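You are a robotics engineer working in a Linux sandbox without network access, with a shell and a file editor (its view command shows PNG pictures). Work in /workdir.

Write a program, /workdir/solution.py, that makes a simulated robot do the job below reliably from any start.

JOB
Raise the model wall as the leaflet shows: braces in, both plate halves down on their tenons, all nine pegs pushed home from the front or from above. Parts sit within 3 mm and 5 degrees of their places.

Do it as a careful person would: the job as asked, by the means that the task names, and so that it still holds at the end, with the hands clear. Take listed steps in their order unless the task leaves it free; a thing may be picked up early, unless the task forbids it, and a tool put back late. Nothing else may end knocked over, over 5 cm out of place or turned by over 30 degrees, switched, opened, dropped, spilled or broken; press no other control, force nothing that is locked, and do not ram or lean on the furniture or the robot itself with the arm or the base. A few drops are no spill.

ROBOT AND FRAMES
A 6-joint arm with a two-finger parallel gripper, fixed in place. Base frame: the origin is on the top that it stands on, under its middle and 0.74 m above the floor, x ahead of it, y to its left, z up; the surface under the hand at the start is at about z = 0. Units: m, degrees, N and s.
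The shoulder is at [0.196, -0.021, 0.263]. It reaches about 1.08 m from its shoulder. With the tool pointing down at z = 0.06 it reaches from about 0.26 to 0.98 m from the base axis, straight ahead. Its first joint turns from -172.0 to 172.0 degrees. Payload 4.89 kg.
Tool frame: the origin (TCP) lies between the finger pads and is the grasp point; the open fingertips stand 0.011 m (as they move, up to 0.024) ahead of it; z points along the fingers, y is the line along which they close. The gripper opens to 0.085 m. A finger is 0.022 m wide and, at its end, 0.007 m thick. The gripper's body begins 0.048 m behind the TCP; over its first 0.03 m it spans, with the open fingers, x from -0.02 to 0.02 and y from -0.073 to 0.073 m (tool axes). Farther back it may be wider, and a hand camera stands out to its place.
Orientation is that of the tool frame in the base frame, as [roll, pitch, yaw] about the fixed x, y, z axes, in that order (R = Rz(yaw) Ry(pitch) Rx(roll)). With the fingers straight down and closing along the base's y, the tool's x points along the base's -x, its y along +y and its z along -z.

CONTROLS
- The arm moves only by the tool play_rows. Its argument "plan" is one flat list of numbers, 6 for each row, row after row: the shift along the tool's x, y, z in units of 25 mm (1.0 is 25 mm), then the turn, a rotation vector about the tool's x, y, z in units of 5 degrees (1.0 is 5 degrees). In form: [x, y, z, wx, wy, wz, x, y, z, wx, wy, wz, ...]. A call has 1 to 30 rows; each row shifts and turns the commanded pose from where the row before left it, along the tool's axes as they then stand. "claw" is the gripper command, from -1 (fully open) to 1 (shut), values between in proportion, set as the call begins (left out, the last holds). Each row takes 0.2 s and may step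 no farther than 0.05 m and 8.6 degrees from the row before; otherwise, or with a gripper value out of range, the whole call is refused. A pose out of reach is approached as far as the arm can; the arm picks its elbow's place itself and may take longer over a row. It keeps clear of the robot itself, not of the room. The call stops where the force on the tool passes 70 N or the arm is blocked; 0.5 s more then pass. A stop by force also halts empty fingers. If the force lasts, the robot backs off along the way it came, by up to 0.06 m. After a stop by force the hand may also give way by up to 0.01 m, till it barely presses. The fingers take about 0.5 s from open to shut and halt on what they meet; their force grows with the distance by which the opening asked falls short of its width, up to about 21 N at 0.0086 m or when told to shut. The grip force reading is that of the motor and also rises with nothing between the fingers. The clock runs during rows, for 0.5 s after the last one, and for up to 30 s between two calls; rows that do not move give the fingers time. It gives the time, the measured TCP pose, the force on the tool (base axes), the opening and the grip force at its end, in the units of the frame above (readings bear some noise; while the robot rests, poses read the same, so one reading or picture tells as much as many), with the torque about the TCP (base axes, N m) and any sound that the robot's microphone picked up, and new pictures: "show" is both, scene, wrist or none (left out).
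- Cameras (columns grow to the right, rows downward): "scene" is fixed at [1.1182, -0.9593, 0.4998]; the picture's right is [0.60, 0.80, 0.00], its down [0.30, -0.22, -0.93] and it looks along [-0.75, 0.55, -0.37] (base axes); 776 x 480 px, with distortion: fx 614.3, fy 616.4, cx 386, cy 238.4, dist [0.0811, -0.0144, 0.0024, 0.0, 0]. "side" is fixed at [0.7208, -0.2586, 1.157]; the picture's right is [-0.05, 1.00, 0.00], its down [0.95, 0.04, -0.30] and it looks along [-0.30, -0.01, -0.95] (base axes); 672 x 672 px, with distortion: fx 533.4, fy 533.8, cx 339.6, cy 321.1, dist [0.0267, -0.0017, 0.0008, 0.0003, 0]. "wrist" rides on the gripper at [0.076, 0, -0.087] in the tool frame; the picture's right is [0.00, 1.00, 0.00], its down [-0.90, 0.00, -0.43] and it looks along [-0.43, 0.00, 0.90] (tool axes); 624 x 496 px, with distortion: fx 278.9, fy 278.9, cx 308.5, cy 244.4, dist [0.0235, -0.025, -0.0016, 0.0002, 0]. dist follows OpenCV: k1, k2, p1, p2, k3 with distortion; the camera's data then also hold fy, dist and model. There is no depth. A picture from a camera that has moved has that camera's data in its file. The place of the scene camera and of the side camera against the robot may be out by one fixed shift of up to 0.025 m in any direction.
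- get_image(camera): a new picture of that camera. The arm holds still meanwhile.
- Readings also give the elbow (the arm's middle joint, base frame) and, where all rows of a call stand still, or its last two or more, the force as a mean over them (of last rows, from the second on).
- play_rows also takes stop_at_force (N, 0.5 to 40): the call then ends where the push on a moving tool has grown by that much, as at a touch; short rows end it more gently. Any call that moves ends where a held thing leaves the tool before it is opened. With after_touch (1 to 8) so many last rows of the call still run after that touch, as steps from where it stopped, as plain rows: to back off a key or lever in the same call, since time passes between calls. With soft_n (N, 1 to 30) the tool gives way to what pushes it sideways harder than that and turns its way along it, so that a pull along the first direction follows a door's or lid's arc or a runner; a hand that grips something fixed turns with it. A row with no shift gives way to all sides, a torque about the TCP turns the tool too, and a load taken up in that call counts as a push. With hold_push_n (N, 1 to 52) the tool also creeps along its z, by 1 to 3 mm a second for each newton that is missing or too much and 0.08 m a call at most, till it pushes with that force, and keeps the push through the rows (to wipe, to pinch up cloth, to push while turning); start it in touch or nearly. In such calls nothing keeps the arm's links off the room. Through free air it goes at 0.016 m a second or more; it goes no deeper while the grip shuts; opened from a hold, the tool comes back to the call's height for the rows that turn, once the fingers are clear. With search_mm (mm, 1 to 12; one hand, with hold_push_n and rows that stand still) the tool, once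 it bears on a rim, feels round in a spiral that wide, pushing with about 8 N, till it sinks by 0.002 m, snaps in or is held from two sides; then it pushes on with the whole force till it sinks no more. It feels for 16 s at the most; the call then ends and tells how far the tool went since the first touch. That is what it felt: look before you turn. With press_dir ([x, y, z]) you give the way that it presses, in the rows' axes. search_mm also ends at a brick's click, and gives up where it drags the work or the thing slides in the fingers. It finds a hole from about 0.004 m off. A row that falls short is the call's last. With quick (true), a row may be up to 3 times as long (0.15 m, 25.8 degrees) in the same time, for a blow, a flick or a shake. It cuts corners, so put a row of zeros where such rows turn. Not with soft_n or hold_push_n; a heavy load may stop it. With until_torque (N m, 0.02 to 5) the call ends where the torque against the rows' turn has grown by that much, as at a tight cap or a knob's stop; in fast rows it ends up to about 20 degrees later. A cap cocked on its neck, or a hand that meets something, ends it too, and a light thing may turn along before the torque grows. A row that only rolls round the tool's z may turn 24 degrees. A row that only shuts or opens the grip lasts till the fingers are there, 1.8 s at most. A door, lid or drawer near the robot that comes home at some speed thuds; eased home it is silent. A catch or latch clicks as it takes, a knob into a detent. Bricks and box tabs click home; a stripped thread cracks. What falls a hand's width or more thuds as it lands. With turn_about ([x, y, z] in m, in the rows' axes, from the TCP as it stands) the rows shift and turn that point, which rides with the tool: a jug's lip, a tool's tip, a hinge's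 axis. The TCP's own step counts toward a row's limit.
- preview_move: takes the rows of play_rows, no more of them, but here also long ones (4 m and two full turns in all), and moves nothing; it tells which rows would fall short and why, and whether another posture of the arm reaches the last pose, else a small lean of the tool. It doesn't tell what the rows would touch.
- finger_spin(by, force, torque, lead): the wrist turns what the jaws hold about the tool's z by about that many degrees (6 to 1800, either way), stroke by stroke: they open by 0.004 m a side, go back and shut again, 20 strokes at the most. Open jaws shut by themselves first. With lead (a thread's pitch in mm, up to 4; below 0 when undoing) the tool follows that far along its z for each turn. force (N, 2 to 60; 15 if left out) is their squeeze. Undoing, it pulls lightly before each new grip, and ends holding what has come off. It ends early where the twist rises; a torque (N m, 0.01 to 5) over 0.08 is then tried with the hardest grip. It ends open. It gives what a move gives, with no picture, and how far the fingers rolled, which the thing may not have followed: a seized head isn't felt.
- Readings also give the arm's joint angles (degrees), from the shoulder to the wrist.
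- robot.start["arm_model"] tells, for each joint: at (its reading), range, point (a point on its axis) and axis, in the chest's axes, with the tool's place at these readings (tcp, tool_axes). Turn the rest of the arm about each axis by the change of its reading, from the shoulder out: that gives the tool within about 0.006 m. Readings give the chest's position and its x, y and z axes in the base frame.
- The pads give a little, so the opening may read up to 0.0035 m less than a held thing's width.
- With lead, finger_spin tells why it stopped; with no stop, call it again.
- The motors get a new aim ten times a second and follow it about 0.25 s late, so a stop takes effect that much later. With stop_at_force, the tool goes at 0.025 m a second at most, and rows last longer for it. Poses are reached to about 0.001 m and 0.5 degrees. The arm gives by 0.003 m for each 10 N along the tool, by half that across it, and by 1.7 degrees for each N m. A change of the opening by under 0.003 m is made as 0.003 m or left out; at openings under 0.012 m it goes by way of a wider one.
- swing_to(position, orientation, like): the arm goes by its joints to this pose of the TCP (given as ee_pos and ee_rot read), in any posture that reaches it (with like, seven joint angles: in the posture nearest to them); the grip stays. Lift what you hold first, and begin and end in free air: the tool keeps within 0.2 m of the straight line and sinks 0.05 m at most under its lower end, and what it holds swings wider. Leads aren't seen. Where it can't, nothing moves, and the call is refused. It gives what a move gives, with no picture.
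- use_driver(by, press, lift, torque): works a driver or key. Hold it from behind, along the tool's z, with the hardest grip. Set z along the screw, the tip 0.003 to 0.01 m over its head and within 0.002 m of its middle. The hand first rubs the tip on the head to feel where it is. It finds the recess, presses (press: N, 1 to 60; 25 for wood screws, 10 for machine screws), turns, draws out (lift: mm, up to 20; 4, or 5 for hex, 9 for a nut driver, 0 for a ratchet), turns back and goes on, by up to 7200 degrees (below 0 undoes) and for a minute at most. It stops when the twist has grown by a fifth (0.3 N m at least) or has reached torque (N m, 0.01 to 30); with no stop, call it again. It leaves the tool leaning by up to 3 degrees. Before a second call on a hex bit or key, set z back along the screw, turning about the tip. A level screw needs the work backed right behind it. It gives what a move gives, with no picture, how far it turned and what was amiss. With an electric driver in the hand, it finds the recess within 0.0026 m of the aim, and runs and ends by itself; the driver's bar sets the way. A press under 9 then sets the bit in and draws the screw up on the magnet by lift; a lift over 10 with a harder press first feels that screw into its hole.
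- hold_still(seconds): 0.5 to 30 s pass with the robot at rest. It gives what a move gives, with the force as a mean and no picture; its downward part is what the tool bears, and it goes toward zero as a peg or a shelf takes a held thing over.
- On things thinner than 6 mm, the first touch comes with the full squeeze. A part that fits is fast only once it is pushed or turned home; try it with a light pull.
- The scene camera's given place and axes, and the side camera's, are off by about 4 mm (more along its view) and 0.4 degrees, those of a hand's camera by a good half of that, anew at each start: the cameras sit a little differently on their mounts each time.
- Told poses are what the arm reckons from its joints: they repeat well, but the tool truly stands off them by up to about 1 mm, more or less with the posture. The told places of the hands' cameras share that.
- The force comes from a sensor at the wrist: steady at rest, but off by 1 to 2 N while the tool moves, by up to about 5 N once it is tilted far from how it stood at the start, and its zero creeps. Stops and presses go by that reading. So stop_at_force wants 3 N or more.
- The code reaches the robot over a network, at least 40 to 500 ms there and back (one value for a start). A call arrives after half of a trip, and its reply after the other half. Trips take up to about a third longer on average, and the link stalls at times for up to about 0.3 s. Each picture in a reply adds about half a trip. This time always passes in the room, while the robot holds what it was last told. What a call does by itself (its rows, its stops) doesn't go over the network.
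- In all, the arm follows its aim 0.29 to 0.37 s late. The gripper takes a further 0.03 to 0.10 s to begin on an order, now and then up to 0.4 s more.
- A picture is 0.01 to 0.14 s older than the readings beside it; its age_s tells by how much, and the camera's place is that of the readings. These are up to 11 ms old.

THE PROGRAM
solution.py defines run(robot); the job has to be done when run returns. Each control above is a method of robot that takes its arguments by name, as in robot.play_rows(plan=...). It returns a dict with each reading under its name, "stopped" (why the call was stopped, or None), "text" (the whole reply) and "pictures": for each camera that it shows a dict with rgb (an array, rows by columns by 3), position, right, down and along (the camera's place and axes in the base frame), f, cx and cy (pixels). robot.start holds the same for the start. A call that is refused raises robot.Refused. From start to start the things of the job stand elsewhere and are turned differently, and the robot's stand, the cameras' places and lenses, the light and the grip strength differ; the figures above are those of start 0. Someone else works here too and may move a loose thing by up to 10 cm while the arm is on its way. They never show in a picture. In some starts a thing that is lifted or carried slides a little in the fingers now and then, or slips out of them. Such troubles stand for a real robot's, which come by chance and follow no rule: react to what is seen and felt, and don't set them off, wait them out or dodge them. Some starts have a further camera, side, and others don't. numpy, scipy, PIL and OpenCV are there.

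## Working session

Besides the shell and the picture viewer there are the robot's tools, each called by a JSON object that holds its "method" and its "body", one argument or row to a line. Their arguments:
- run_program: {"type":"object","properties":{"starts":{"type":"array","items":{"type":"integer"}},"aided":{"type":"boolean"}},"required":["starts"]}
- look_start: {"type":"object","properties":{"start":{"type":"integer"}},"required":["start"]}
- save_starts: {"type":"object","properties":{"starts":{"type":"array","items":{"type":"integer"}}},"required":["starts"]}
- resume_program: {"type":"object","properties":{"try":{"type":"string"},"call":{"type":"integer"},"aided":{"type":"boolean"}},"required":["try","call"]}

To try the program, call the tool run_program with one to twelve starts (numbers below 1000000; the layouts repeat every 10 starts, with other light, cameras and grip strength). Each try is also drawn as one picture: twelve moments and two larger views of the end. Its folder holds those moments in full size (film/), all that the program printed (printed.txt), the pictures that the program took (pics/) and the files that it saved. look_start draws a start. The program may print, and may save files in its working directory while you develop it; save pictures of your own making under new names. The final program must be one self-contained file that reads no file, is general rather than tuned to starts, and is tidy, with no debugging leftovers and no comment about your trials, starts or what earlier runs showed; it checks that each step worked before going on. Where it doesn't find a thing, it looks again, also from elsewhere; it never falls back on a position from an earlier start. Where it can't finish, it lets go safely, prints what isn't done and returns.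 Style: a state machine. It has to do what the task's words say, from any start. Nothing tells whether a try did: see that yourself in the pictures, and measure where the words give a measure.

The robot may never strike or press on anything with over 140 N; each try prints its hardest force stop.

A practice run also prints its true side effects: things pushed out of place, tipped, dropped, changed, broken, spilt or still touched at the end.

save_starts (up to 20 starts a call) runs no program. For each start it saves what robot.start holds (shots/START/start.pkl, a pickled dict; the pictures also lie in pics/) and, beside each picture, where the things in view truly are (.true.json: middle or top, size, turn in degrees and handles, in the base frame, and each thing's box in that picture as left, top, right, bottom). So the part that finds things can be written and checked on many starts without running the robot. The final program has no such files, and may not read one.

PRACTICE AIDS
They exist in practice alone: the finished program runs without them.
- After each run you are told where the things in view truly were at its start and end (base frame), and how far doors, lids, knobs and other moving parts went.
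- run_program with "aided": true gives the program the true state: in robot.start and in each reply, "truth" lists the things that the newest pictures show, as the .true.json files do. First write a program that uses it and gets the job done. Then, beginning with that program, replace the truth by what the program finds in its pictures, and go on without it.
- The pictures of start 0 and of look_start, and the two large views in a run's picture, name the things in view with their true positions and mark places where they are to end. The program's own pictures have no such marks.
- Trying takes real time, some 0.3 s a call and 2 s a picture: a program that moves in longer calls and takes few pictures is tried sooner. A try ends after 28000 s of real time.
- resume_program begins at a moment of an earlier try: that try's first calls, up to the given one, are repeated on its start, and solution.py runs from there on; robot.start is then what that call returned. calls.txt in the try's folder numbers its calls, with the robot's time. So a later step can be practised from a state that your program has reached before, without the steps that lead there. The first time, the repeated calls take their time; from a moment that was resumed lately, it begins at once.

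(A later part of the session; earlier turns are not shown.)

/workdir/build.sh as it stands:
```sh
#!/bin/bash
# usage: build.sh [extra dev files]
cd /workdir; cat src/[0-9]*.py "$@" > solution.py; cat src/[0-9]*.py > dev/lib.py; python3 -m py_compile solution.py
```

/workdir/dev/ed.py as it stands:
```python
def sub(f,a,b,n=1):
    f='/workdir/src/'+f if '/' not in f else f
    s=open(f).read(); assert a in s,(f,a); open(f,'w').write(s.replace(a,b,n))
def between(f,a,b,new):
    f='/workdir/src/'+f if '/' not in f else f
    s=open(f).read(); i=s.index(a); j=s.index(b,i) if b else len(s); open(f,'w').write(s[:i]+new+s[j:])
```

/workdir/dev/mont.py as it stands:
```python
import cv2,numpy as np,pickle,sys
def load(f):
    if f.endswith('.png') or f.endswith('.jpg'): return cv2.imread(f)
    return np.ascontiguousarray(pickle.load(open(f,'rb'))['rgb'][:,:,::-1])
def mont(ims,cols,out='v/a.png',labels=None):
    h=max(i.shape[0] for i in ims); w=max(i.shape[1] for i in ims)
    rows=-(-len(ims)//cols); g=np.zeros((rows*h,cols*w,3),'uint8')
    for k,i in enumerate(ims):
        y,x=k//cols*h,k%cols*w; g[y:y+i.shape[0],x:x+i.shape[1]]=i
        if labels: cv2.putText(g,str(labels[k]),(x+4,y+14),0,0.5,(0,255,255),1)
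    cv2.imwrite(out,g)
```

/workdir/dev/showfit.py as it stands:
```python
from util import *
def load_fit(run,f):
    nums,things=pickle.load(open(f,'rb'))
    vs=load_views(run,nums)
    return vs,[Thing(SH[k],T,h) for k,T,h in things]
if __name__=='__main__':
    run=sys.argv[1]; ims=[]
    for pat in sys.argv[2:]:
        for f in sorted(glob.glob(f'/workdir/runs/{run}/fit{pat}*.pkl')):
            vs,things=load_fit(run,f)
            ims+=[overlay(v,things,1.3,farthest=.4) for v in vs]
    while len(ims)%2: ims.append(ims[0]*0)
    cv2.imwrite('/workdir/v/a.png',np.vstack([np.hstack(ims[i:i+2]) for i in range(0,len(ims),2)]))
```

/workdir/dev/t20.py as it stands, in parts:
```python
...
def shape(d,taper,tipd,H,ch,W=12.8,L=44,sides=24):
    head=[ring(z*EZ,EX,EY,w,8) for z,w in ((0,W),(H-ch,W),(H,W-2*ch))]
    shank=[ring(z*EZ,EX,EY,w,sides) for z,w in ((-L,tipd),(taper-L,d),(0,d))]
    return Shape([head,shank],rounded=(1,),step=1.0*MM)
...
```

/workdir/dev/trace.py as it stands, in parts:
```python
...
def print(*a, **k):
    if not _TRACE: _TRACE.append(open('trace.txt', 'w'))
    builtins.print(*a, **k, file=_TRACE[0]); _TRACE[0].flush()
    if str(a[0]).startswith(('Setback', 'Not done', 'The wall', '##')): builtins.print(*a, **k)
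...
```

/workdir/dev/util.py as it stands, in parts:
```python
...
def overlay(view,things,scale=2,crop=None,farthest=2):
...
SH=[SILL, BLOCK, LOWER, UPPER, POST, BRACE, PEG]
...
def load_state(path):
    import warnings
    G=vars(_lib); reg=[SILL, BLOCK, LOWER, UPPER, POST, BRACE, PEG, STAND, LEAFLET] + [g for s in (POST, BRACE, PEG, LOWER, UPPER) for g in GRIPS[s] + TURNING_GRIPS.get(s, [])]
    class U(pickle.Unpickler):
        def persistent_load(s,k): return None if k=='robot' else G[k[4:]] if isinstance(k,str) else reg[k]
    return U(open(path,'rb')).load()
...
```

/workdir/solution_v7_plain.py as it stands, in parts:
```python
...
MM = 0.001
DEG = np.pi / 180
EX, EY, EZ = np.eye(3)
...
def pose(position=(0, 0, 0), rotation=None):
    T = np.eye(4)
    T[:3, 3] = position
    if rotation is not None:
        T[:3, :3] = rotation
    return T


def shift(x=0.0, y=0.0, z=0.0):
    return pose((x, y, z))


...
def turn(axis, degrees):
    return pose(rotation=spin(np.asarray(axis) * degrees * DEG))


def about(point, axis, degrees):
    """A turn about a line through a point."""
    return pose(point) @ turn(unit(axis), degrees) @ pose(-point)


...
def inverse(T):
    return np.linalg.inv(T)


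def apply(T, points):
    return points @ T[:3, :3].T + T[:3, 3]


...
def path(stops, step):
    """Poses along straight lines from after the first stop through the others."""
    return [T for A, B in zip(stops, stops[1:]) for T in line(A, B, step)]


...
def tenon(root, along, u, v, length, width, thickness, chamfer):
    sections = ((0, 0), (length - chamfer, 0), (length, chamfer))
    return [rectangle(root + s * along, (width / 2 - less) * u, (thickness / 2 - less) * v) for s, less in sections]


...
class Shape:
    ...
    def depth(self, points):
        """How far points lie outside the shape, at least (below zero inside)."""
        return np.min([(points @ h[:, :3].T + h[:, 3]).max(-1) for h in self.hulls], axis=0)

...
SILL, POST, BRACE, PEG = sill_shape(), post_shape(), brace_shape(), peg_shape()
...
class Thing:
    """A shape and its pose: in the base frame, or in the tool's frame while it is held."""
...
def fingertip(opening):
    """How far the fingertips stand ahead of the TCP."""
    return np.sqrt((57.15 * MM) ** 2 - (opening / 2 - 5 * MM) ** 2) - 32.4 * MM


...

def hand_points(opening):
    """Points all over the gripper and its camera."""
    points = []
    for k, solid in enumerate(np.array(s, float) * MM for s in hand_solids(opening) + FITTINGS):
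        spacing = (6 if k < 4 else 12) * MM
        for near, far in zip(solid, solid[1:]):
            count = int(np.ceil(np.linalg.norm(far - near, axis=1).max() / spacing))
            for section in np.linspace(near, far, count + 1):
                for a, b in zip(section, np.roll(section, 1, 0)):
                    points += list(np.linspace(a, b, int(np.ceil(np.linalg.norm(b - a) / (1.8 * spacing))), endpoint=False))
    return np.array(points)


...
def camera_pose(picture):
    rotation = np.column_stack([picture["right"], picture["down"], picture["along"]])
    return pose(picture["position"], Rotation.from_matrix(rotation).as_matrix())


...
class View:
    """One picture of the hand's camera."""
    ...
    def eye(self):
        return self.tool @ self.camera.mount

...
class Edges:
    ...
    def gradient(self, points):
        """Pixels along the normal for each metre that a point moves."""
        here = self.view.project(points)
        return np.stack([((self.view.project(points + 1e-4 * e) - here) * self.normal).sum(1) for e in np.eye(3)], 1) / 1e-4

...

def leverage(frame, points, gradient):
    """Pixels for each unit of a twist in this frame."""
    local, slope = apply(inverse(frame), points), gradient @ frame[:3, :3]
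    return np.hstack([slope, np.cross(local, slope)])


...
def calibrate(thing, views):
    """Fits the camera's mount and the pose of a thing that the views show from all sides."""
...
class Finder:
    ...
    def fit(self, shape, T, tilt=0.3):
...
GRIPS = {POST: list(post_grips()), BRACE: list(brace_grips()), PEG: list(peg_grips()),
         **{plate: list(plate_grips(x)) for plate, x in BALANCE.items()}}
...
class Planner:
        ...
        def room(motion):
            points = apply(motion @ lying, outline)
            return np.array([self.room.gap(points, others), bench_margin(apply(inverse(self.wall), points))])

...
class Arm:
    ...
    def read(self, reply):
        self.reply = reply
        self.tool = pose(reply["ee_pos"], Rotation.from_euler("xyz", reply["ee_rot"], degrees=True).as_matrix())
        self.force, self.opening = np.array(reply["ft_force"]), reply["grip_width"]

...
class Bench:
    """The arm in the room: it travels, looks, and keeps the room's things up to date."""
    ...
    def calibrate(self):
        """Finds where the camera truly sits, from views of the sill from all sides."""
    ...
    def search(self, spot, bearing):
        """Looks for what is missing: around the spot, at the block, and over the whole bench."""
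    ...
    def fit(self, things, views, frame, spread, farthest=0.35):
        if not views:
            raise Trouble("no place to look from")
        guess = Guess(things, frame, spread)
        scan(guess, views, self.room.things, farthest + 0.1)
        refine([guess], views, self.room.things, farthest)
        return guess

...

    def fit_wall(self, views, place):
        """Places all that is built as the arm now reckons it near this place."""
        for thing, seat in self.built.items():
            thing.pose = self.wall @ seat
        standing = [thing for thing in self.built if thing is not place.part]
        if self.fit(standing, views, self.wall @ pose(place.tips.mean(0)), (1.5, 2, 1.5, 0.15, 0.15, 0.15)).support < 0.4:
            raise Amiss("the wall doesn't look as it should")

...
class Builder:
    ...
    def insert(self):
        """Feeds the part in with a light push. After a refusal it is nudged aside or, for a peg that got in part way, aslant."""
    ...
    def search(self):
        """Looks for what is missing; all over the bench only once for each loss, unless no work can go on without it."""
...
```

```bash
cd /workdir; cat dev/util.py; cat > dev/t70.py <<'E'
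# rebuild views of a plain run from its pics, and calibrate the mount on the sill
from util import *
import json
from PIL import Image
def plain_views(run, nums, opening):
    def pic(n):
        d = json.load(open(f'/workdir/runs/{run}/pics/{n:03d}_wrist.json')); d['rgb'] = np.array(Image.open(f'/workdir/runs/{run}/pics/{n:03d}_wrist.png').convert('RGB')); return d
    return [pic(n) for n in nums]
if __name__ == '__main__':
    for p in plain_views('042_start308', [0, 3, 6, 9, 11, 14, 17], 0): print(p['position'], p['along'])
E
cd dev; OMP_NUM_THREADS=1 python3 t70.py
```

```text
import sys,time,pickle,json,glob,os; sys.path.insert(0,'/workdir/dev')
from lib import *
from mont import mont
np.set_printoptions(precision=3,suppress=True,linewidth=200)
def from_truth(t):
    c=np.array(t['centre'],float); y=t['yaw']; n=t['name']
    if n=='model post': return Thing(POST,pose(c)@turn(EZ,y)@turn(EY,90)@shift(0,0,-.0695))
    if n=='knee brace': return Thing(BRACE,pose(c)@turn(EZ,y)@shift(0,.005,0))
    if n.startswith('lower'): return Thing(LOWER,pose((c[0],c[1],0))@turn(EZ,y)@shift(.0985,0,0))
    if n.startswith('upper'): return Thing(UPPER,pose((c[0],c[1],0))@turn(EZ,y)@shift(-.1085,0,0))
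    return Thing(PEG,pose((c[0],c[1],.05))@turn(EZ,y))
def overlay(view,things,scale=2,crop=None,farthest=2):
    im=np.ascontiguousarray(view.image[:,:,::-1].astype(np.uint8))
    x0,y0,x1,y1=crop or (0,0,im.shape[1],im.shape[0])
    im=cv2.resize(im[y0:y1,x0:x1],None,fx=scale,fy=scale,interpolation=cv2.INTER_CUBIC)
    for t in things:
        e=Edges(t,view,things,farthest)
        if e.count:
            for p in view.project(apply(t.at(view.tool),e.point)):
                q=((p-(x0,y0)+0.5)*scale-0.5)
                cv2.circle(im,(int(round(q[0]*8)),int(round(q[1]*8))),5,(255,0,255) if t.held else (0,255,0),-1,cv2.LINE_AA,3)
    return im
def load_views(run,numbers=None,calibrated=True):
    files=sorted(glob.glob(f'/workdir/runs/{run}/view*.pkl'))
    if numbers is not None: files=[f'/workdir/runs/{run}/view{k:03d}.pkl' for k in numbers]
    ds=[pickle.load(open(f,'rb')) for f in files]
    cam=HandCamera(ds[-1]['mount'])
    return [View(d['picture'],cam,d['tool'] if 'tool' in d else camera_pose(d['picture'])@inverse(d['told']),d['opening']) for d in ds]
def six(T): return np.concatenate([T[:3,3]/MM,rotvec(T)/DEG])
def rpy(T): return np.concatenate([T[:3,3]/MM,Rotation.from_matrix(T[:3,:3]).as_euler('xyz',degrees=True)])
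SH=[SILL, BLOCK, LOWER, UPPER, POST, BRACE, PEG]
def why(room,tool,opening,ignore=(),load=None):
    K=room.kinematics; q=K.solve(tool)
    if q is None: return 'no ik'
    others=[t for t in room.things+room.fixtures if not t.held and t not in ignore]; m=np.vstack(room.links(q)[1:])
    names={SILL:'sill',BLOCK:'block',LOWER:'lower',UPPER:'upper',POST:'post',BRACE:'brace',PEG:'peg',STAND:'stand',LEAFLET:'leaflet'}
    r=[(room.gap(m[:,:3],[o],m[:,3]),'arm-'+names[o.shape]) for o in others]+[(room.hand_gap(tool,opening,[o]),'hand-'+names[o.shape]) for o in others]
    if load: r+=[(room.load_gap(tool,load,[o]),'load-'+names[o.shape]) for o in others]
    r+=[(room.own_room(room.links(q),apply(tool,gripper_shape(opening)[0][::6])),'self')]
    r.sort(); return np.round(q/DEG).astype(int).tolist(),round(room.clearance(tool,opening,load,ignore)*1e3,1),[(round(a*1e3,1),b) for a,b in r[:2]]
import lib as _lib
def load_state(path):
    import warnings
    G=vars(_lib); reg=[SILL, BLOCK, LOWER, UPPER, POST, BRACE, PEG, STAND, LEAFLET] + [g for s in (POST, BRACE, PEG, LOWER, UPPER) for g in GRIPS[s] + TURNING_GRIPS.get(s, [])]
    class U(pickle.Unpickler):
        def persistent_load(s,k): return None if k=='robot' else G[k[4:]] if isinstance(k,str) else reg[k]
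    return U(open(path,'rb')).load()
def residuals(thing,view,things,farthest=.35,least=4):
    e=Edges(thing,view,things,farthest)
    if not e.count: return
    pts,grad,miss,clear=e.match(3)
    T=thing.at(view.tool); g=grad@T[:3,:3]
    key=[tuple(np.round(np.concatenate([p-t*(p@t),t])*[1e3,1e3,1e3,1,1,1],1)) for p,t in zip(e.point,[thing.shape.tangent[np.flatnonzero((thing.shape.point==p).all(1))[0]] for p in e.point])]
    for k in sorted(set(key)):
        m=np.array([x==k for x in key])&(clear>.2)
        if m.sum()>=least:
            gm=g[m].mean(0); d=np.median(miss[m])
            print('  at',np.round(e.point[m].mean(0)*1e3,1),'t',np.array(k[3:]),'n',m.sum(),'rim' if e.rim[m][0] else 'crease' if e.crease[m][0] else 'sil','px %.2f sd %.2f'%(d,miss[m].std()),'mm',np.round(gm/(gm@gm)*d*1e3,2))
[0.5295, 0.1319, 0.3644] [0.4291, 0.0009, -0.9032]
[0.4358, -0.1363, 0.5806] [0.2215, -0.0806, -0.9718]
[0.5913, -0.1387, 0.2601] [-0.2064, 0.2192, -0.9537]
[0.5885, 0.0765, 0.2514] [-0.251, -0.2472, -0.9359]
[0.4147, 0.1164, 0.2568] [0.059, -0.3321, -0.9415]
[0.3583, -0.0119, 0.2865] [0.3686, 0.3699, -0.8528]
[0.4246, 0.1939, 0.2727] [-0.1197, -0.4449, -0.8876]
```

{"method": "save_starts", "body": {
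  "starts": [307,308]
}}

```text
shots/307: start.pkl, pics/000_scene.true.json, pics/000_wrist.true.json, pics/000_side.true.json
shots/308: start.pkl, pics/000_scene.true.json, pics/000_wrist.true.json, pics/000_side.true.json
```

```bash
cd /workdir; python3 - <<'E'
import sys; sys.path.insert(0,'dev')
from ed import *
# --- vision: cheap scoring of many poses of a held thing
sub('40_vision.py','''def leverage(frame, points, gradient):''','''def following(shape, view, poses):
    """For each of many poses in the tool's frame, roughly how much of the shape's edges runs along the picture's."""
    slopes = np.stack(np.gradient(cv2.GaussianBlur(view.image, (0, 0), 1), axis=(1, 0)), -1)
    steps = [np.linalg.norm(slopes @ (-np.sin(a), np.cos(a)), axis=2) for a in np.arange(12) * np.pi / 12]
    clear = [np.clip((steps[k] - 3 * steps[k - 6] - 1) / 4, 0, 1) for k in range(12)]
    maps = np.array([cv2.GaussianBlur(cv2.dilate(c, np.ones((7, 7))), (0, 0), 2) - 0.3 for c in clear]) * view.open_area
    T, scores = inverse(view.camera.mount) @ poses, np.zeros(len(poses))
    for k in np.random.default_rng(0).permutation(np.flatnonzero(~shape.rim & ~shape.smooth))[:250]:
        point, tangent, n1, n2 = (T[:, :3, :3] @ v[k] for v in (shape.point, shape.tangent, shape.n1, shape.n2))
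        point += T[:, :3, 3]
        pixels = view.pixels(point)
        along = view.pixels(point + MM * tangent) - pixels
        column, row = np.clip(pixels, 0, np.array(maps.shape[:0:-1]) - 1).astype(int).T
        facing = (np.minimum((n1 * point).sum(1), (n2 * point).sum(1)) < 0) & (point[:, 2] > 30 * MM)
        scores += facing * maps[np.rint(np.arctan2(along[:, 1], along[:, 0]) * 12 / np.pi).astype(int) % 12, row, column]
    return scores


def leverage(frame, points, gradient):''')
sub('30_hand.py','''def hand_points(opening):''','''def holds(load, opening, count=40000):
    """Poses that a held thing may have slid and swung to, with a piece of it as thick as the opening between the pads."""
    rng, across = np.random.default_rng(0), load.pose[1, :3]
    solids = load.shape.solids
    pieces = [solid for solid in solids if abs(np.ptp(solid @ across) - opening - 1 * MM) < 3 * MM] or solids
    low, high = np.array([(piece.min(0), piece.max(0)) for piece in pieces])[rng.integers(len(pieces), size=count)].swapaxes(0, 1)
    contacts = rng.uniform(low, high)
    contacts -= np.outer((contacts - (low + high) / 2) @ across, across)
    on_pads = rng.uniform((-10 * MM, 0, -25 * MM), (10 * MM, 0, 0), (count, 3)) + fingertip(opening) * EZ
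    poses = np.tile(np.eye(4), (count, 1, 1))
    poses[:, :3, :3] = Rotation.from_rotvec(np.outer(rng.laplace(0, 25 * DEG, count), EY)).as_matrix() @ load.pose[:3, :3]
    poses[:, :3, 3] = on_pads - np.einsum("nij,nj->ni", poses[:, :3, :3], contacts)
    return poses


def hand_points(opening):''')
sub('80_bench.py','''    def fit_wall(self, views, place):''','''    def find_load(self, view):
        """Finds the held part wherever it has got to, as when it hangs by a tenon. One that doesn't show has moved as little as it can."""
        load, pads = self.room.held, shift(z=fingertip(view.opening) - 10 * MM)
        poses = holds(load, view.opening)
        motions = np.linalg.norm((poses - load.pose)[:, :3] * (0.1, 0.1, 0.1, 1), axis=(1, 2))
        nearest = load.pose if motions.min() < 4 * MM else poses[motions.argmin()]
        fits = [(0.55, nearest)]
        for load.pose in [nearest, *poses[np.argsort(-following(load.shape, view, poses))[:40]]]:
            bonus = 0.15 * (load.pose is nearest)
            guess = self.fit([load], [view], pads, (3, 0.8, 3, 0.8, 2, 0.8))
            fits.append((guess.support * min(guess.samples / 60, 1) + bonus, load.pose))
        load.pose = max(fits, key=lambda fit: fit[0])[1]

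    def fit_wall(self, views, place):''')
E
./build.sh; cp solution_v7_plain.py solution.py
cat > dev/t71.py <<'E'
from t70 import *
def rebuilt(start, run, sill_xyyaw, cal):
    st = pickle.load(open(f'/workdir/shots/{start}/start.pkl', 'rb'))
    class R: pass
    r = R(); r.start = st
    b = Bench(r); told = b.arm.camera.mount.copy()
    def view(n, opening):
        p = plain_views(run, [n], 0)[0]
        return View(p, b.arm.camera, camera_pose(p) @ inverse(told), opening)
    sill = Thing(SILL, pose((*sill_xyyaw[:2], 0)) @ turn(EZ, sill_xyyaw[2]))
    g = calibrate(sill, [view(n, 0.085) for n in cal]); print('calibrated', g.support, six(inverse(told) @ b.arm.camera.mount))
    return b, view
if __name__ == '__main__':
    b, view = rebuilt(308, '042_start308', (0.41, 0.043, 135), [6, 9, 11, 14, 17])
    v = view(38, 0.043)
    best = []
    for g in GRIPS[POST]:
        if g.width > 0.043 and g.pose[0, 2] < 0 and g.cost < 2:
            load = Thing(POST, inverse(g.pose), held=True); b.room.things = [load]; b.room.held = load
            gs = b.fit([load], [v], shift(), (1.5, .5, 1.5, .5, 1.5, .5)); best.append((gs.support, load.pose))
    s, P = max(best, key=lambda x: x[0]); print(s, rpy(P))
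    ims = []
    for n, o in ((38, .043), (40, .0125), (44, .011), (48, .011), (53, .011), (68, .011)):
        v = view(n, o); load.pose = P; t0 = time.time()
        b.find_load(v); g = b.fit([Thing(POST, load.pose, True)], [v], shift(), (.1,) * 6) if 0 else None
        print(n, rpy(load.pose), '%.1fs' % (time.time() - t0))
        ims.append(overlay(v, [load], 0.85))
    cv2.imwrite('/workdir/v/a.png', np.vstack([np.hstack(ims[i:i + 3]) for i in (0, 3)]))
E
cd dev; OMP_NUM_THREADS=1 OPENBLAS_NUM_THREADS=1 python3 t71.py
```

```text
calibrated 0.9430444091018872 [-0.133 -1.47  -3.43  -0.196 -0.086 -0.1  ]
0.850950975092902 [ 48.617   1.066  67.779 179.736  44.531   0.119]
38 [ 48.62    1.064  67.785 179.749  44.534   0.137] 4.4s
40 [ 96.579   0.937  99.111 179.745  47.579   0.126] 4.0s
44 [122.276   1.858 119.701 179.917  49.011   0.507] 3.6s
48 [122.678   1.868 119.451 179.528  49.267  -0.015] 4.0s
53 [121.747   2.188 120.38  178.958  48.641  -0.655] 4.0s
68 [135.957   1.085 100.129 179.302  57.781  -0.834] 3.6s
```

View /workdir/v/a.png

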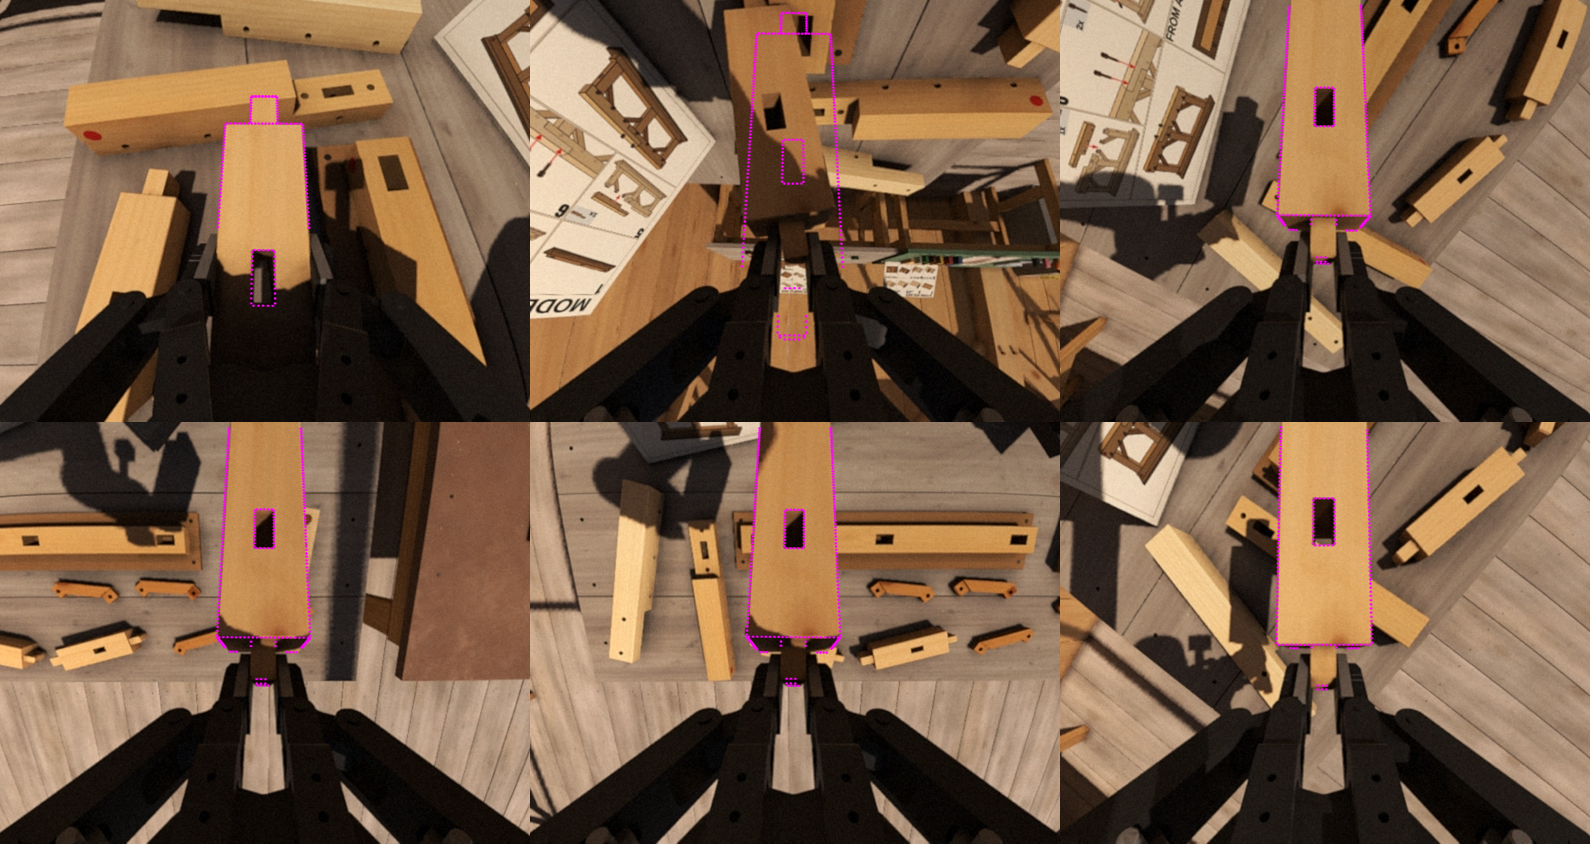

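```bash
cd /workdir; python3 - <<'E'
import sys; sys.path.insert(0,'dev')
from ed import *
between('30_hand.py','def holds(','def hand_points','''def holds(load, opening, count=100000):
    """Poses that a held thing may have slid and swung to, with a piece of it as thick as the opening between the pads."""
    rng, across, tip = np.random.default_rng(0), load.pose[1, :3], fingertip(opening)
    solids = load.shape.solids
    pieces = [solid for solid in solids if abs(np.ptp(solid @ across) - opening - 1 * MM) < 3 * MM] or solids
    low, high = np.array([(piece.min(0), piece.max(0)) for piece in pieces])[rng.integers(len(pieces), size=count)].swapaxes(0, 1)
    contacts = rng.uniform(low, high)
    contacts -= np.outer((contacts - (low + high) / 2) @ across, across)
    on_pads = rng.uniform((-10 * MM, 0, tip - 25 * MM), (10 * MM, 0, tip), (count, 3))
    poses = np.tile(np.eye(4), (count, 1, 1))
    poses[:, :3, :3] = Rotation.from_rotvec(rng.laplace(0, (2, 25, 2), (count, 3)) * DEG).as_matrix() @ load.pose[:3, :3]
    poses[:, :3, 3] = on_pads - np.einsum("nij,nj->ni", poses[:, :3, :3], contacts)
    for corner in itertools.product((-9 * MM, 9 * MM), (-opening / 2 - 5 * MM, opening / 2 + 5 * MM), (tip - 2 * MM, tip - 35 * MM)):
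        poses = poses[load.shape.depth(np.einsum("nji,nj->ni", poses[:, :3, :3], corner - poses[:, :3, 3])) > 0]
    return poses


''')
between('80_bench.py','    def find_load(','    def fit_wall','''    def find_load(self, view):
        """Finds the held part wherever it has got to, as when it hangs by a tenon. One that doesn't show has moved as little as it can."""
        load, pads = self.room.held, shift(z=fingertip(view.opening) - 10 * MM)
        poses = holds(load, view.opening)
        if len(poses):
            motions = np.linalg.norm((poses - load.pose)[:, :3] * (0.1, 0.1, 0.1, 1), axis=(1, 2))
            nearest = load.pose if motions.min() < 6 * MM else poses[motions.argmin()]
            fits = [(0.55, nearest)]
            for start in [nearest, *poses[np.argsort(-following(load.shape, view, poses))[:40]]]:
                load.pose = start
                guess = self.fit([load], [view], pads, (3, 1.5, 3, 2, 2, 2))
                fits.append((guess.support * min(guess.samples / 60, 1) + 0.15 * (start is nearest), load.pose))
            load.pose = max(fits, key=lambda fit: fit[0])[1]

''')
E
./build.sh; cp solution_v7_plain.py solution.py; cd dev; OMP_NUM_THREADS=1 OPENBLAS_NUM_THREADS=1 python3 t71.py
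```

```text
calibrated 0.9430444091018872 [-0.133 -1.47  -3.43  -0.196 -0.086 -0.1  ]
0.850950975092902 [ 48.617   1.066  67.779 179.736  44.531   0.119]
38 [ 48.612   1.065  67.774 179.749  44.515   0.137] 8.6s
40 [ 115.483  -23.206  123.652 -170.69    46.002    0.561] 4.3s
44 [122.364   1.869 119.584 179.9    49.032   0.502] 4.3s
48 [122.442   1.803 119.386 179.923  49.078   0.562] 4.4s
53 [121.245   2.227 121.086 179.175  48.241  -0.336] 4.4s
68 [135.62    1.914 100.794 175.808  57.453  -4.872] 4.1s
```

View /workdir/v/a.png

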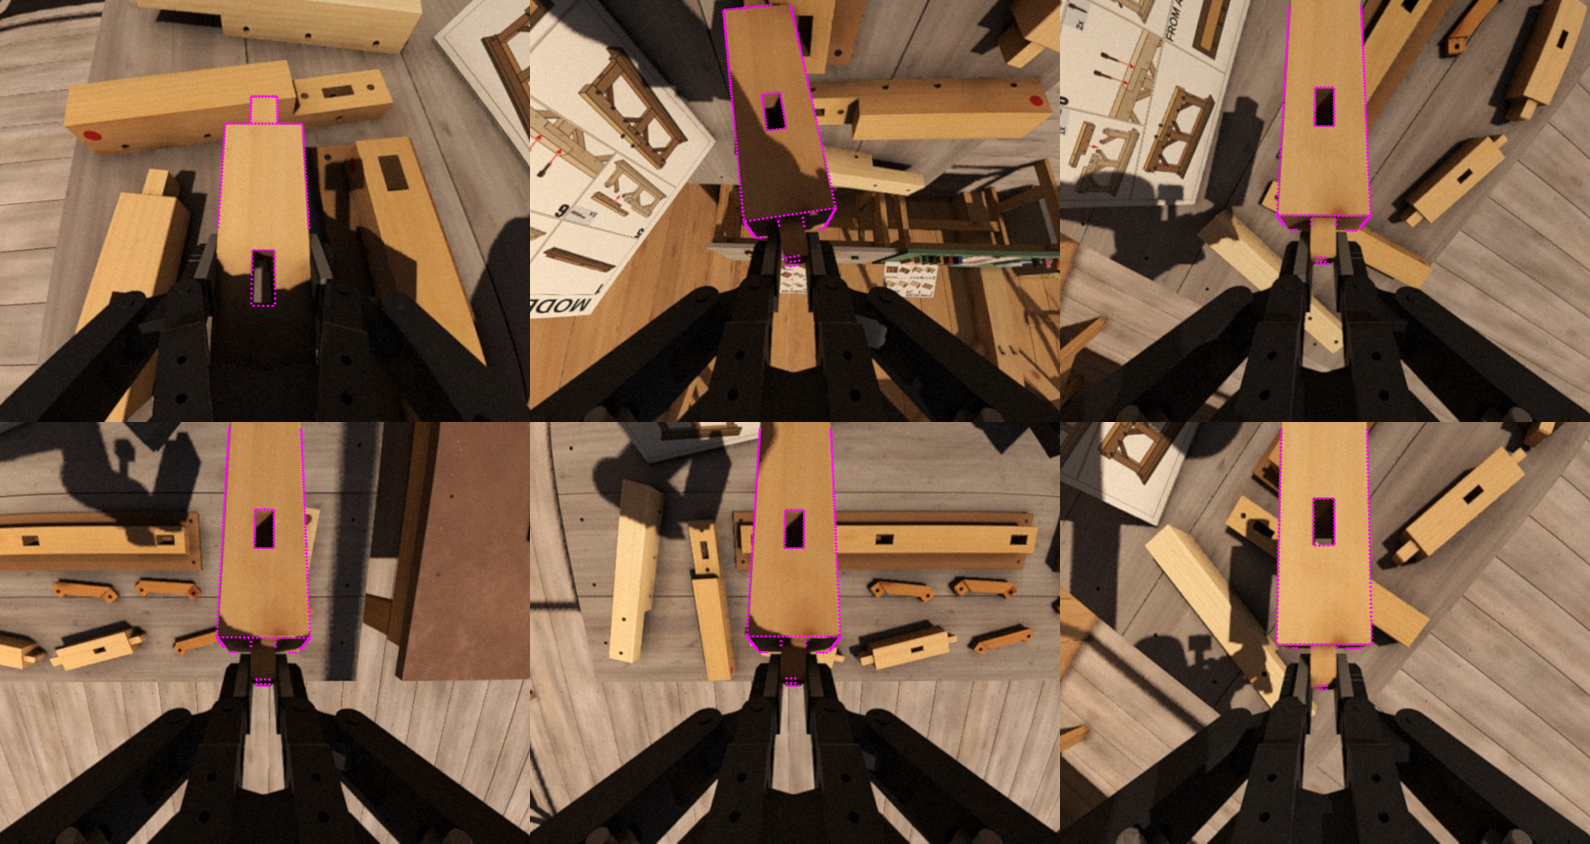

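```bash
cd /workdir; cat > dev/t72.py <<'E'
from util import *
from showfit import load_fit
rng = np.random.default_rng(int(sys.argv[1]))
names = dict(zip(SH, 'sill block lower upper post brace peg'.split()))
for run in sys.argv[2:]:
    b = load_state(sorted(glob.glob(f'/workdir/runs/{run}/state*.pkl'))[-1]).bench
    # the first in-hand fit after each lift
    import re
    txt = open(f'/workdir/runs/{run}/trace.txt').read().split('\n')
    nums = [int(re.search(r'v\[(\d+)', txt[i + 1]).group(1)) for i, l in enumerate(txt) if l.startswith('lift') and 'held' in txt[i + 1]]
    seen = collections.Counter()
    for n in nums:
        vs, things = load_fit(run, f'/workdir/runs/{run}/fit{n:03d}_x.pkl')
        load = [t for t in things if t.held][0]; true = load.pose
        seen[load.shape] += 1
        if seen[load.shape] > 2: continue
        b.room.things, b.room.held = things, load
        def err():
            a, c = apply(load.pose, load.shape.corners), apply(true, load.shape.corners)
            return np.linalg.norm(a[:, None] - c[None], axis=2).min(1).max() * 1e3
        t0 = time.time(); b.find_load(vs[0]); e0 = err()
        L = np.eye(3)[load.shape.half.argmax()]
        load.pose = about(fingertip(vs[0].opening) * EZ, EY, rng.choice((-25, 25))) @ true @ pose(L * rng.choice((-1, 1)) * 0.4 * load.shape.half.max())
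        e = err(); b.find_load(vs[0])
        print(run, n, names[load.shape], 'kept %.1f' % e0, 'from %.0f to %.1f' % (e, err()), '%.0fs' % (time.time() - t0), flush=True)
E
cd dev; export OMP_NUM_THREADS=1 OPENBLAS_NUM_THREADS=1; (python3 t72.py 0 041_start107 041_start228 > /tmp/a.txt 2>&1 &  python3 t72.py 1 041_start219 041_start251 > /tmp/b.txt 2>&1; wait); cat /tmp/a.txt /tmp/b.txt
```

```text
041_start107 11 post kept 0.1 from 59 to 59.2 18s
041_start107 17 post kept 0.1 from 57 to 11.3 16s
041_start107 29 brace kept 0.0 from 41 to 0.1 14s
041_start107 35 brace kept 0.0 from 41 to 0.1 14s
041_start107 55 lower kept 0.0 from 99 to 2.2 15s
041_start107 64 upper kept 0.5 from 91 to 91.2 14s
041_start107 73 peg kept 0.1 from 19 to 14.2 10s
041_start107 80 peg kept 0.2 from 19 to 40.0 10s
041_start228 11 post kept 0.1 from 59 to 0.2 15s
041_start228 17 post kept 0.0 from 59 to 0.3 15s
041_start228 29 brace kept 0.0 from 38 to 0.3 14s
041_start228 36 brace kept 0.2 from 42 to 0.1 14s
041_start228 74 lower kept 2.4 from 99 to 2.2 14s
041_start228 83 upper kept 0.7 from 103 to 103.2 13s
041_start228 92 peg kept 0.5 from 20 to 19.2 10s
041_start228 98 peg kept 0.3 from 26 to 23.2 10s
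041_start219 11 post kept 0.1 from 58 to 58.1 18s
041_start219 17 post kept 0.0 from 59 to 0.4 16s
041_start219 29 brace kept 0.0 from 42 to 0.2 15s
041_start219 35 brace kept 0.3 from 40 to 0.0 15s
041_start219 55 lower kept 0.1 from 82 to 0.3 16s
041_start219 72 upper kept 0.5 from 105 to 105.2 14s
041_start219 109 upper kept 0.5 from 93 to 93.1 13s
041_start219 118 peg kept 0.4 from 26 to 1.0 10s
041_start219 124 peg kept 0.6 from 19 to 1.2 9s
Traceback (most recent call last):
  File "/workdir/dev/t72.py", line 10, in <module>
    nums = [int(re.search(r'v\[(\d+)', txt[i + 1]).group(1)) for i, l in enumerate(txt) if l.startswith('lift') and 'held' in txt[i + 1]]
                ^^^^^^^^^^^^^^^^^^^^^^^^^^^^^^^^^^^^^^^^
AttributeError: 'NoneType' object has no attribute 'group'
```

```bash
cd /workdir; cat > dev/t73.py <<'E'
from util import *
from showfit import load_fit
ims = []
for run, n in (('041_start107', 11), ('041_start107', 64), ('041_start228', 83), ('041_start219', 11), ('041_start219', 72), ('041_start228', 92)):
    vs, things = load_fit(run, f'/workdir/runs/{run}/fit{n:03d}_x.pkl'); v = vs[0]
    load = [t for t in things if t.held][0]; true = load.pose
    for s in (-25, 25):
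        load.pose = about(fingertip(v.opening) * EZ, EY, s) @ true
        P = holds(load, v.opening); sc = following(load.shape, v, P); st = following(load.shape, v, true[None])[0]
        d = np.linalg.norm((P - true)[:, :3] * (0.1, 0.1, 0.1, 1), axis=(1, 2)); o = np.argsort(-sc)
        print(run, n, len(P), 'true %.1f top %.1f 40th %.1f' % (st, sc.max(), sc[o[40]]), 'nearest %.1f its score %.1f' % (d.min() * 1e3, sc[d.argmin()]), 'nearest of top %.1f' % (d[o[:40]].min() * 1e3))
    ims.append(overlay(v, [Thing(load.shape, P[o[0]], True)], 0.85))
cv2.imwrite('/workdir/v/a.png', np.vstack([np.hstack(ims[i:i + 3]) for i in (0, 3)]))
E
cd dev; export OMP_NUM_THREADS=1 OPENBLAS_NUM_THREADS=1; python3 t73.py
```

```text
041_start107 11 99486 true 24.6 top 42.8 40th 34.6 nearest 4.1 its score 23.5 nearest of top 68.4
041_start107 11 99663 true 24.6 top 38.2 40th 32.1 nearest 3.0 its score 25.5 nearest of top 51.5
041_start107 64 99643 true 19.4 top 45.5 40th 23.8 nearest 5.1 its score 12.7 nearest of top 74.7
041_start107 64 99663 true 19.4 top 47.1 40th 36.9 nearest 4.0 its score 17.8 nearest of top 142.9
041_start228 83 99627 true 20.8 top 55.9 40th 19.7 nearest 5.0 its score 13.4 nearest of top 14.4
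041_start228 83 99649 true 20.8 top 63.0 40th 35.7 nearest 3.2 its score 20.2 nearest of top 129.1
041_start219 11 99501 true 25.8 top 41.8 40th 33.9 nearest 4.1 its score 22.9 nearest of top 69.6
041_start219 11 99693 true 25.8 top 40.0 40th 31.0 nearest 3.2 its score 25.9 nearest of top 64.7
041_start219 72 99659 true 17.0 top 65.1 40th 34.8 nearest 4.9 its score 13.4 nearest of top 131.0
041_start219 72 99682 true 17.0 top 69.5 40th 57.0 nearest 4.1 its score 19.0 nearest of top 151.8
041_start228 92 100000 true 30.9 top 42.7 40th 34.5 nearest 2.2 its score 26.7 nearest of top 27.7
041_start228 92 100000 true 30.9 top 43.4 40th 39.0 nearest 1.8 its score 28.8 nearest of top 66.5
```

View /workdir/v/a.png

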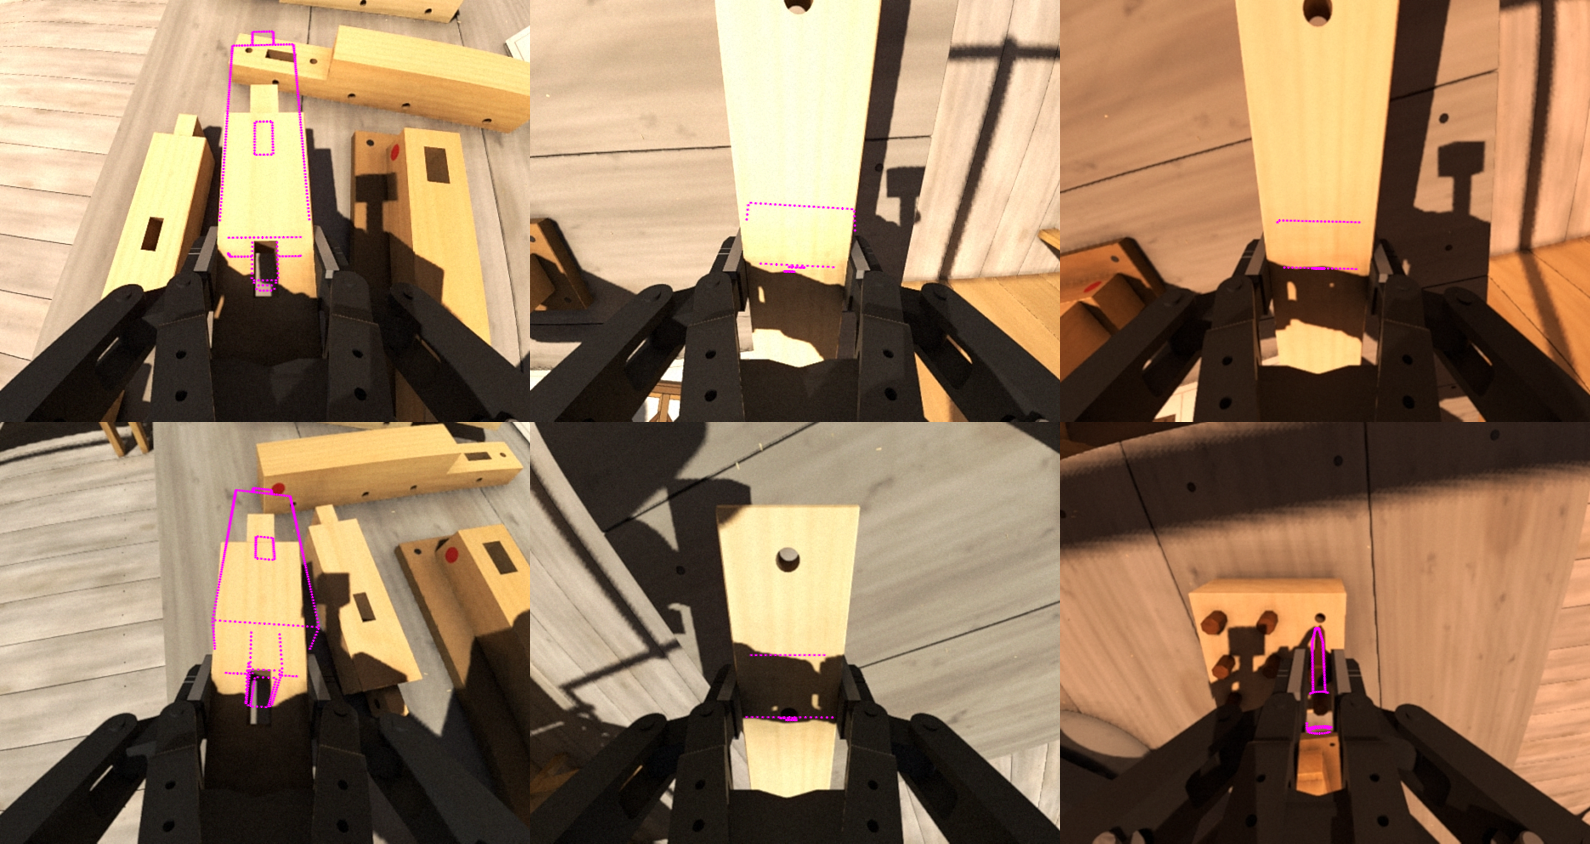

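```bash
cd /workdir; python3 - <<'E'
import sys; sys.path.insert(0,'dev')
from ed import *
sub('40_vision.py','''        scores += facing * maps[np.rint(np.arctan2(along[:, 1], along[:, 0]) * 12 / np.pi).astype(int) % 12, row, column]
''','''        heading = np.rint(np.arctan2(along[:, 1], along[:, 0]) * 12 / np.pi).astype(int) % 12
        scores += facing * np.linalg.norm(along, axis=1) * maps[heading, row, column]
''')
sub('40_vision.py','np.flatnonzero(~shape.rim & ~shape.smooth))[:250]','len(shape.point))[:300]')
sub('40_vision.py','''        facing = (np.minimum((n1 * point).sum(1), (n2 * point).sum(1)) < 0) & (point[:, 2] > 30 * MM)
''','''        first, second = (n1 * point).sum(1) < 0, (n2 * point).sum(1) < 0
        facing = (first ^ second if shape.smooth[k] else first | second) & (point[:, 2] > 30 * MM)
''')
sub('40_vision.py','permutation(len(shape.point))[:300]','permutation(np.flatnonzero(~shape.rim))[:300]')
E
./build.sh; cp solution_v7_plain.py solution.py; cd dev; sed -i "s/and 'held' in txt\[i + 1\]\]/and 'held v' in txt[i + 1]]/" t72.py; export OMP_NUM_THREADS=1 OPENBLAS_NUM_THREADS=1; (python3 t72.py 0 041_start107 041_start228 > /tmp/a.txt 2>&1 &  python3 t72.py 1 041_start219 041_start251 > /tmp/b.txt 2>&1; wait); cat /tmp/a.txt /tmp/b.txt; python3 t71.py
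```

```text
041_start107 11 post kept 0.1 from 59 to 59.2 19s
041_start107 17 post kept 0.1 from 57 to 56.8 17s
041_start107 29 brace kept 0.0 from 41 to 0.1 16s
041_start107 35 brace kept 0.0 from 41 to 0.1 17s
041_start107 55 lower kept 0.0 from 99 to 2.2 18s
041_start107 64 upper kept 0.5 from 91 to 8.1 17s
041_start107 73 peg kept 0.1 from 19 to 14.2 17s
041_start107 80 peg kept 0.2 from 19 to 39.9 18s
041_start228 11 post kept 0.1 from 59 to 0.2 19s
041_start228 17 post kept 0.0 from 59 to 0.3 21s
041_start228 29 brace kept 0.0 from 38 to 0.3 18s
041_start228 36 brace kept 0.2 from 42 to 0.1 19s
041_start228 74 lower kept 2.4 from 99 to 2.3 19s
041_start228 83 upper kept 0.7 from 103 to 67.1 18s
041_start228 92 peg kept 0.5 from 20 to 19.2 19s
041_start228 98 peg kept 0.3 from 26 to 22.9 18s
041_start219 11 post kept 0.1 from 58 to 58.1 20s
041_start219 17 post kept 0.0 from 59 to 59.0 19s
041_start219 29 brace kept 0.0 from 42 to 0.2 16s
041_start219 35 brace kept 0.3 from 40 to 0.1 16s
041_start219 55 lower kept 0.1 from 82 to 0.3 18s
041_start219 72 upper kept 104.3 from 105 to 104.3 18s
041_start219 109 upper kept 58.0 from 93 to 86.9 17s
041_start219 118 peg kept 0.4 from 26 to 26.6 18s
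041_start219 124 peg kept 0.6 from 19 to 16.2 19s
041_start251 15 post kept 0.1 from 57 to 57.4 20s
041_start251 21 post kept 0.2 from 61 to 0.3 19s
041_start251 33 brace kept 0.0 from 42 to 0.2 18s
041_start251 39 brace kept 0.1 from 38 to 0.2 18s
041_start251 61 lower kept 0.2 from 100 to 0.1 19s
041_start251 76 upper kept 85.5 from 111 to 82.8 18s
041_start251 85 peg kept 0.1 from 26 to 26.4 18s
041_start251 91 peg kept 0.1 from 26 to 43.4 18s
calibrated 0.9430444091018872 [-0.133 -1.47  -3.43  -0.196 -0.086 -0.1  ]
0.850950975092902 [ 48.617   1.066  67.779 179.736  44.531   0.119]
38 [ 48.612   1.065  67.774 179.749  44.515   0.137] 9.9s
40 [ 115.483  -23.206  123.652 -170.69    46.002    0.561] 4.9s
44 [122.364   1.869 119.584 179.9    49.032   0.502] 4.7s
48 [122.445   2.107 119.303 178.595  49.07   -1.229] 5.1s
53 [121.245   2.227 121.086 179.175  48.241  -0.336] 5.2s
68 [135.62    1.914 100.794 175.808  57.453  -4.872] 4.9s
```

```bash
cd /workdir/dev; cat > t74.py <<'E'
from t71 import *
b, view = rebuilt(307, '042_start307', (0.32, -0.26, 90), [6, 8, 11, 13, 16])
pads = shift(z=fingertip(0.0115) - 0.01)
for n, lean in ((466, 0), (517, 0), (561, 0), (607, 0), (679, 0), (738, 0), (780, 0), (840, -12), (899, -12), (941, -12), (986, 0), (1032, -12), (1074, -12), (1114, -12)):
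    v = view(n, 0.0115); g = GRIPS[PEG][0 if lean == 0 else 1]
    out = []
    for wrong in (np.eye(4), about(pads[:3, 3], EY, 25), about(pads[:3, 3], EY, -25), shift(0.008)):
        r = []
        for play in (1.5, 4, 9):
            load = Thing(PEG, wrong @ inverse(g.pose), held=True); b.room.things = [load]
            gs = b.fit([load], [v], pads, (play, .5, play, .5, play, .5))
            tip = np.array([0, 0, -0.044]); r.append('%.2f/%4.1f' % (gs.support, np.linalg.norm(apply(load.pose, tip) - apply(inverse(g.pose), tip)) * 1e3))
        out.append(' '.join(r))
    print(n, ' | '.join(out))
E
export OMP_NUM_THREADS=1 OPENBLAS_NUM_THREADS=1; python3 t74.py
```

```text
calibrated 0.86252088484322 [ 2.183 -1.426 -6.278 -0.268  0.114  0.181]
466 0.51/ 6.3 0.56/ 8.0 0.54/ 7.9 | 0.45/26.5 0.53/25.4 0.54/25.3 | 0.22/18.7 0.12/14.2 0.15/15.1 | 0.46/ 9.5 0.64/10.8 0.34/ 3.1
517 0.51/ 5.8 0.56/ 9.1 0.46/ 8.9 | 0.55/26.4 0.52/26.0 0.51/25.6 | 0.27/16.3 0.29/17.2 0.11/12.6 | 0.47/ 9.8 0.64/11.1 0.67/11.2
561 0.46/ 4.8 0.51/ 7.4 0.50/ 7.0 | 0.51/25.1 0.52/24.9 0.50/24.7 | 0.17/18.3 0.31/17.0 0.26/17.8 | 0.32/ 9.0 0.54/10.9 0.52/10.4
607 0.65/ 6.5 0.66/ 7.1 0.65/ 8.0 | 0.58/26.0 0.60/25.6 0.91/11.8 | 0.24/16.5 0.25/12.7 0.27/12.3 | 0.62/11.3 0.86/15.1 0.80/13.5
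679 0.34/ 5.7 0.49/ 9.6 0.47/ 9.7 | 0.41/27.6 0.42/27.5 0.38/31.4 | 0.33/16.0 0.41/17.1 0.39/17.3 | 0.36/10.2 0.25/17.9 0.34/29.1
738 0.54/ 6.8 0.55/ 7.3 0.56/ 7.2 | 0.44/25.7 0.44/25.4 0.42/25.3 | 0.53/18.6 0.57/19.2 0.60/18.5 | 0.61/10.2 0.71/15.6 0.78/11.4
780 0.46/ 4.9 0.51/ 6.6 0.51/ 6.5 | 0.44/25.4 0.43/24.6 0.44/24.5 | 0.42/18.8 0.17/17.0 0.15/19.1 | 0.41/ 8.3 0.28/17.6 0.35/25.2
840 0.47/ 4.6 0.49/ 9.5 0.48/ 9.5 | 0.46/32.8 0.47/32.9 0.50/33.4 | 0.21/19.0 0.36/16.7 0.30/15.9 | 0.24/15.1 0.38/15.7 0.39/13.5
899 0.53/ 5.7 0.52/ 6.6 0.61/10.6 | 0.60/22.3 0.59/22.2 0.60/22.1 | 0.23/19.2 0.50/17.4 0.40/17.7 | 0.57/10.8 0.72/12.3 0.76/11.1
941 0.45/ 4.2 0.44/ 8.8 0.51/12.3 | 0.43/31.8 0.43/32.2 0.43/32.0 | 0.16/23.9 0.21/22.9 0.18/25.4 | 0.19/15.1 0.33/19.4 0.43/26.4
986 0.46/ 4.9 0.53/ 9.9 0.54/10.5 | 0.47/27.3 0.47/27.2 0.46/27.0 | 0.24/16.5 0.33/17.2 0.24/19.5 | 0.41/ 9.8 0.55/12.3 0.46/14.0
1032 0.60/ 5.0 0.59/ 5.6 0.51/ 7.3 | 0.61/22.8 0.60/22.7 0.60/22.7 | 0.35/21.7 0.47/12.5 0.43/24.9 | 0.51/11.1 0.68/12.2 0.73/11.6
1074 0.47/ 4.1 0.51/ 7.5 0.49/ 7.6 | 0.44/32.9 0.39/32.7 0.43/24.9 | 0.24/21.3 0.26/21.6 0.24/18.6 | 0.58/10.7 0.58/10.5 0.59/10.5
1114 0.50/ 3.9 0.47/ 9.5 0.57/24.0 | 0.44/28.9 0.56/33.2 0.49/34.6 | 0.15/21.0 0.26/22.7 0.24/23.3 | 0.27/15.6 0.41/22.6 0.54/28.9
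```

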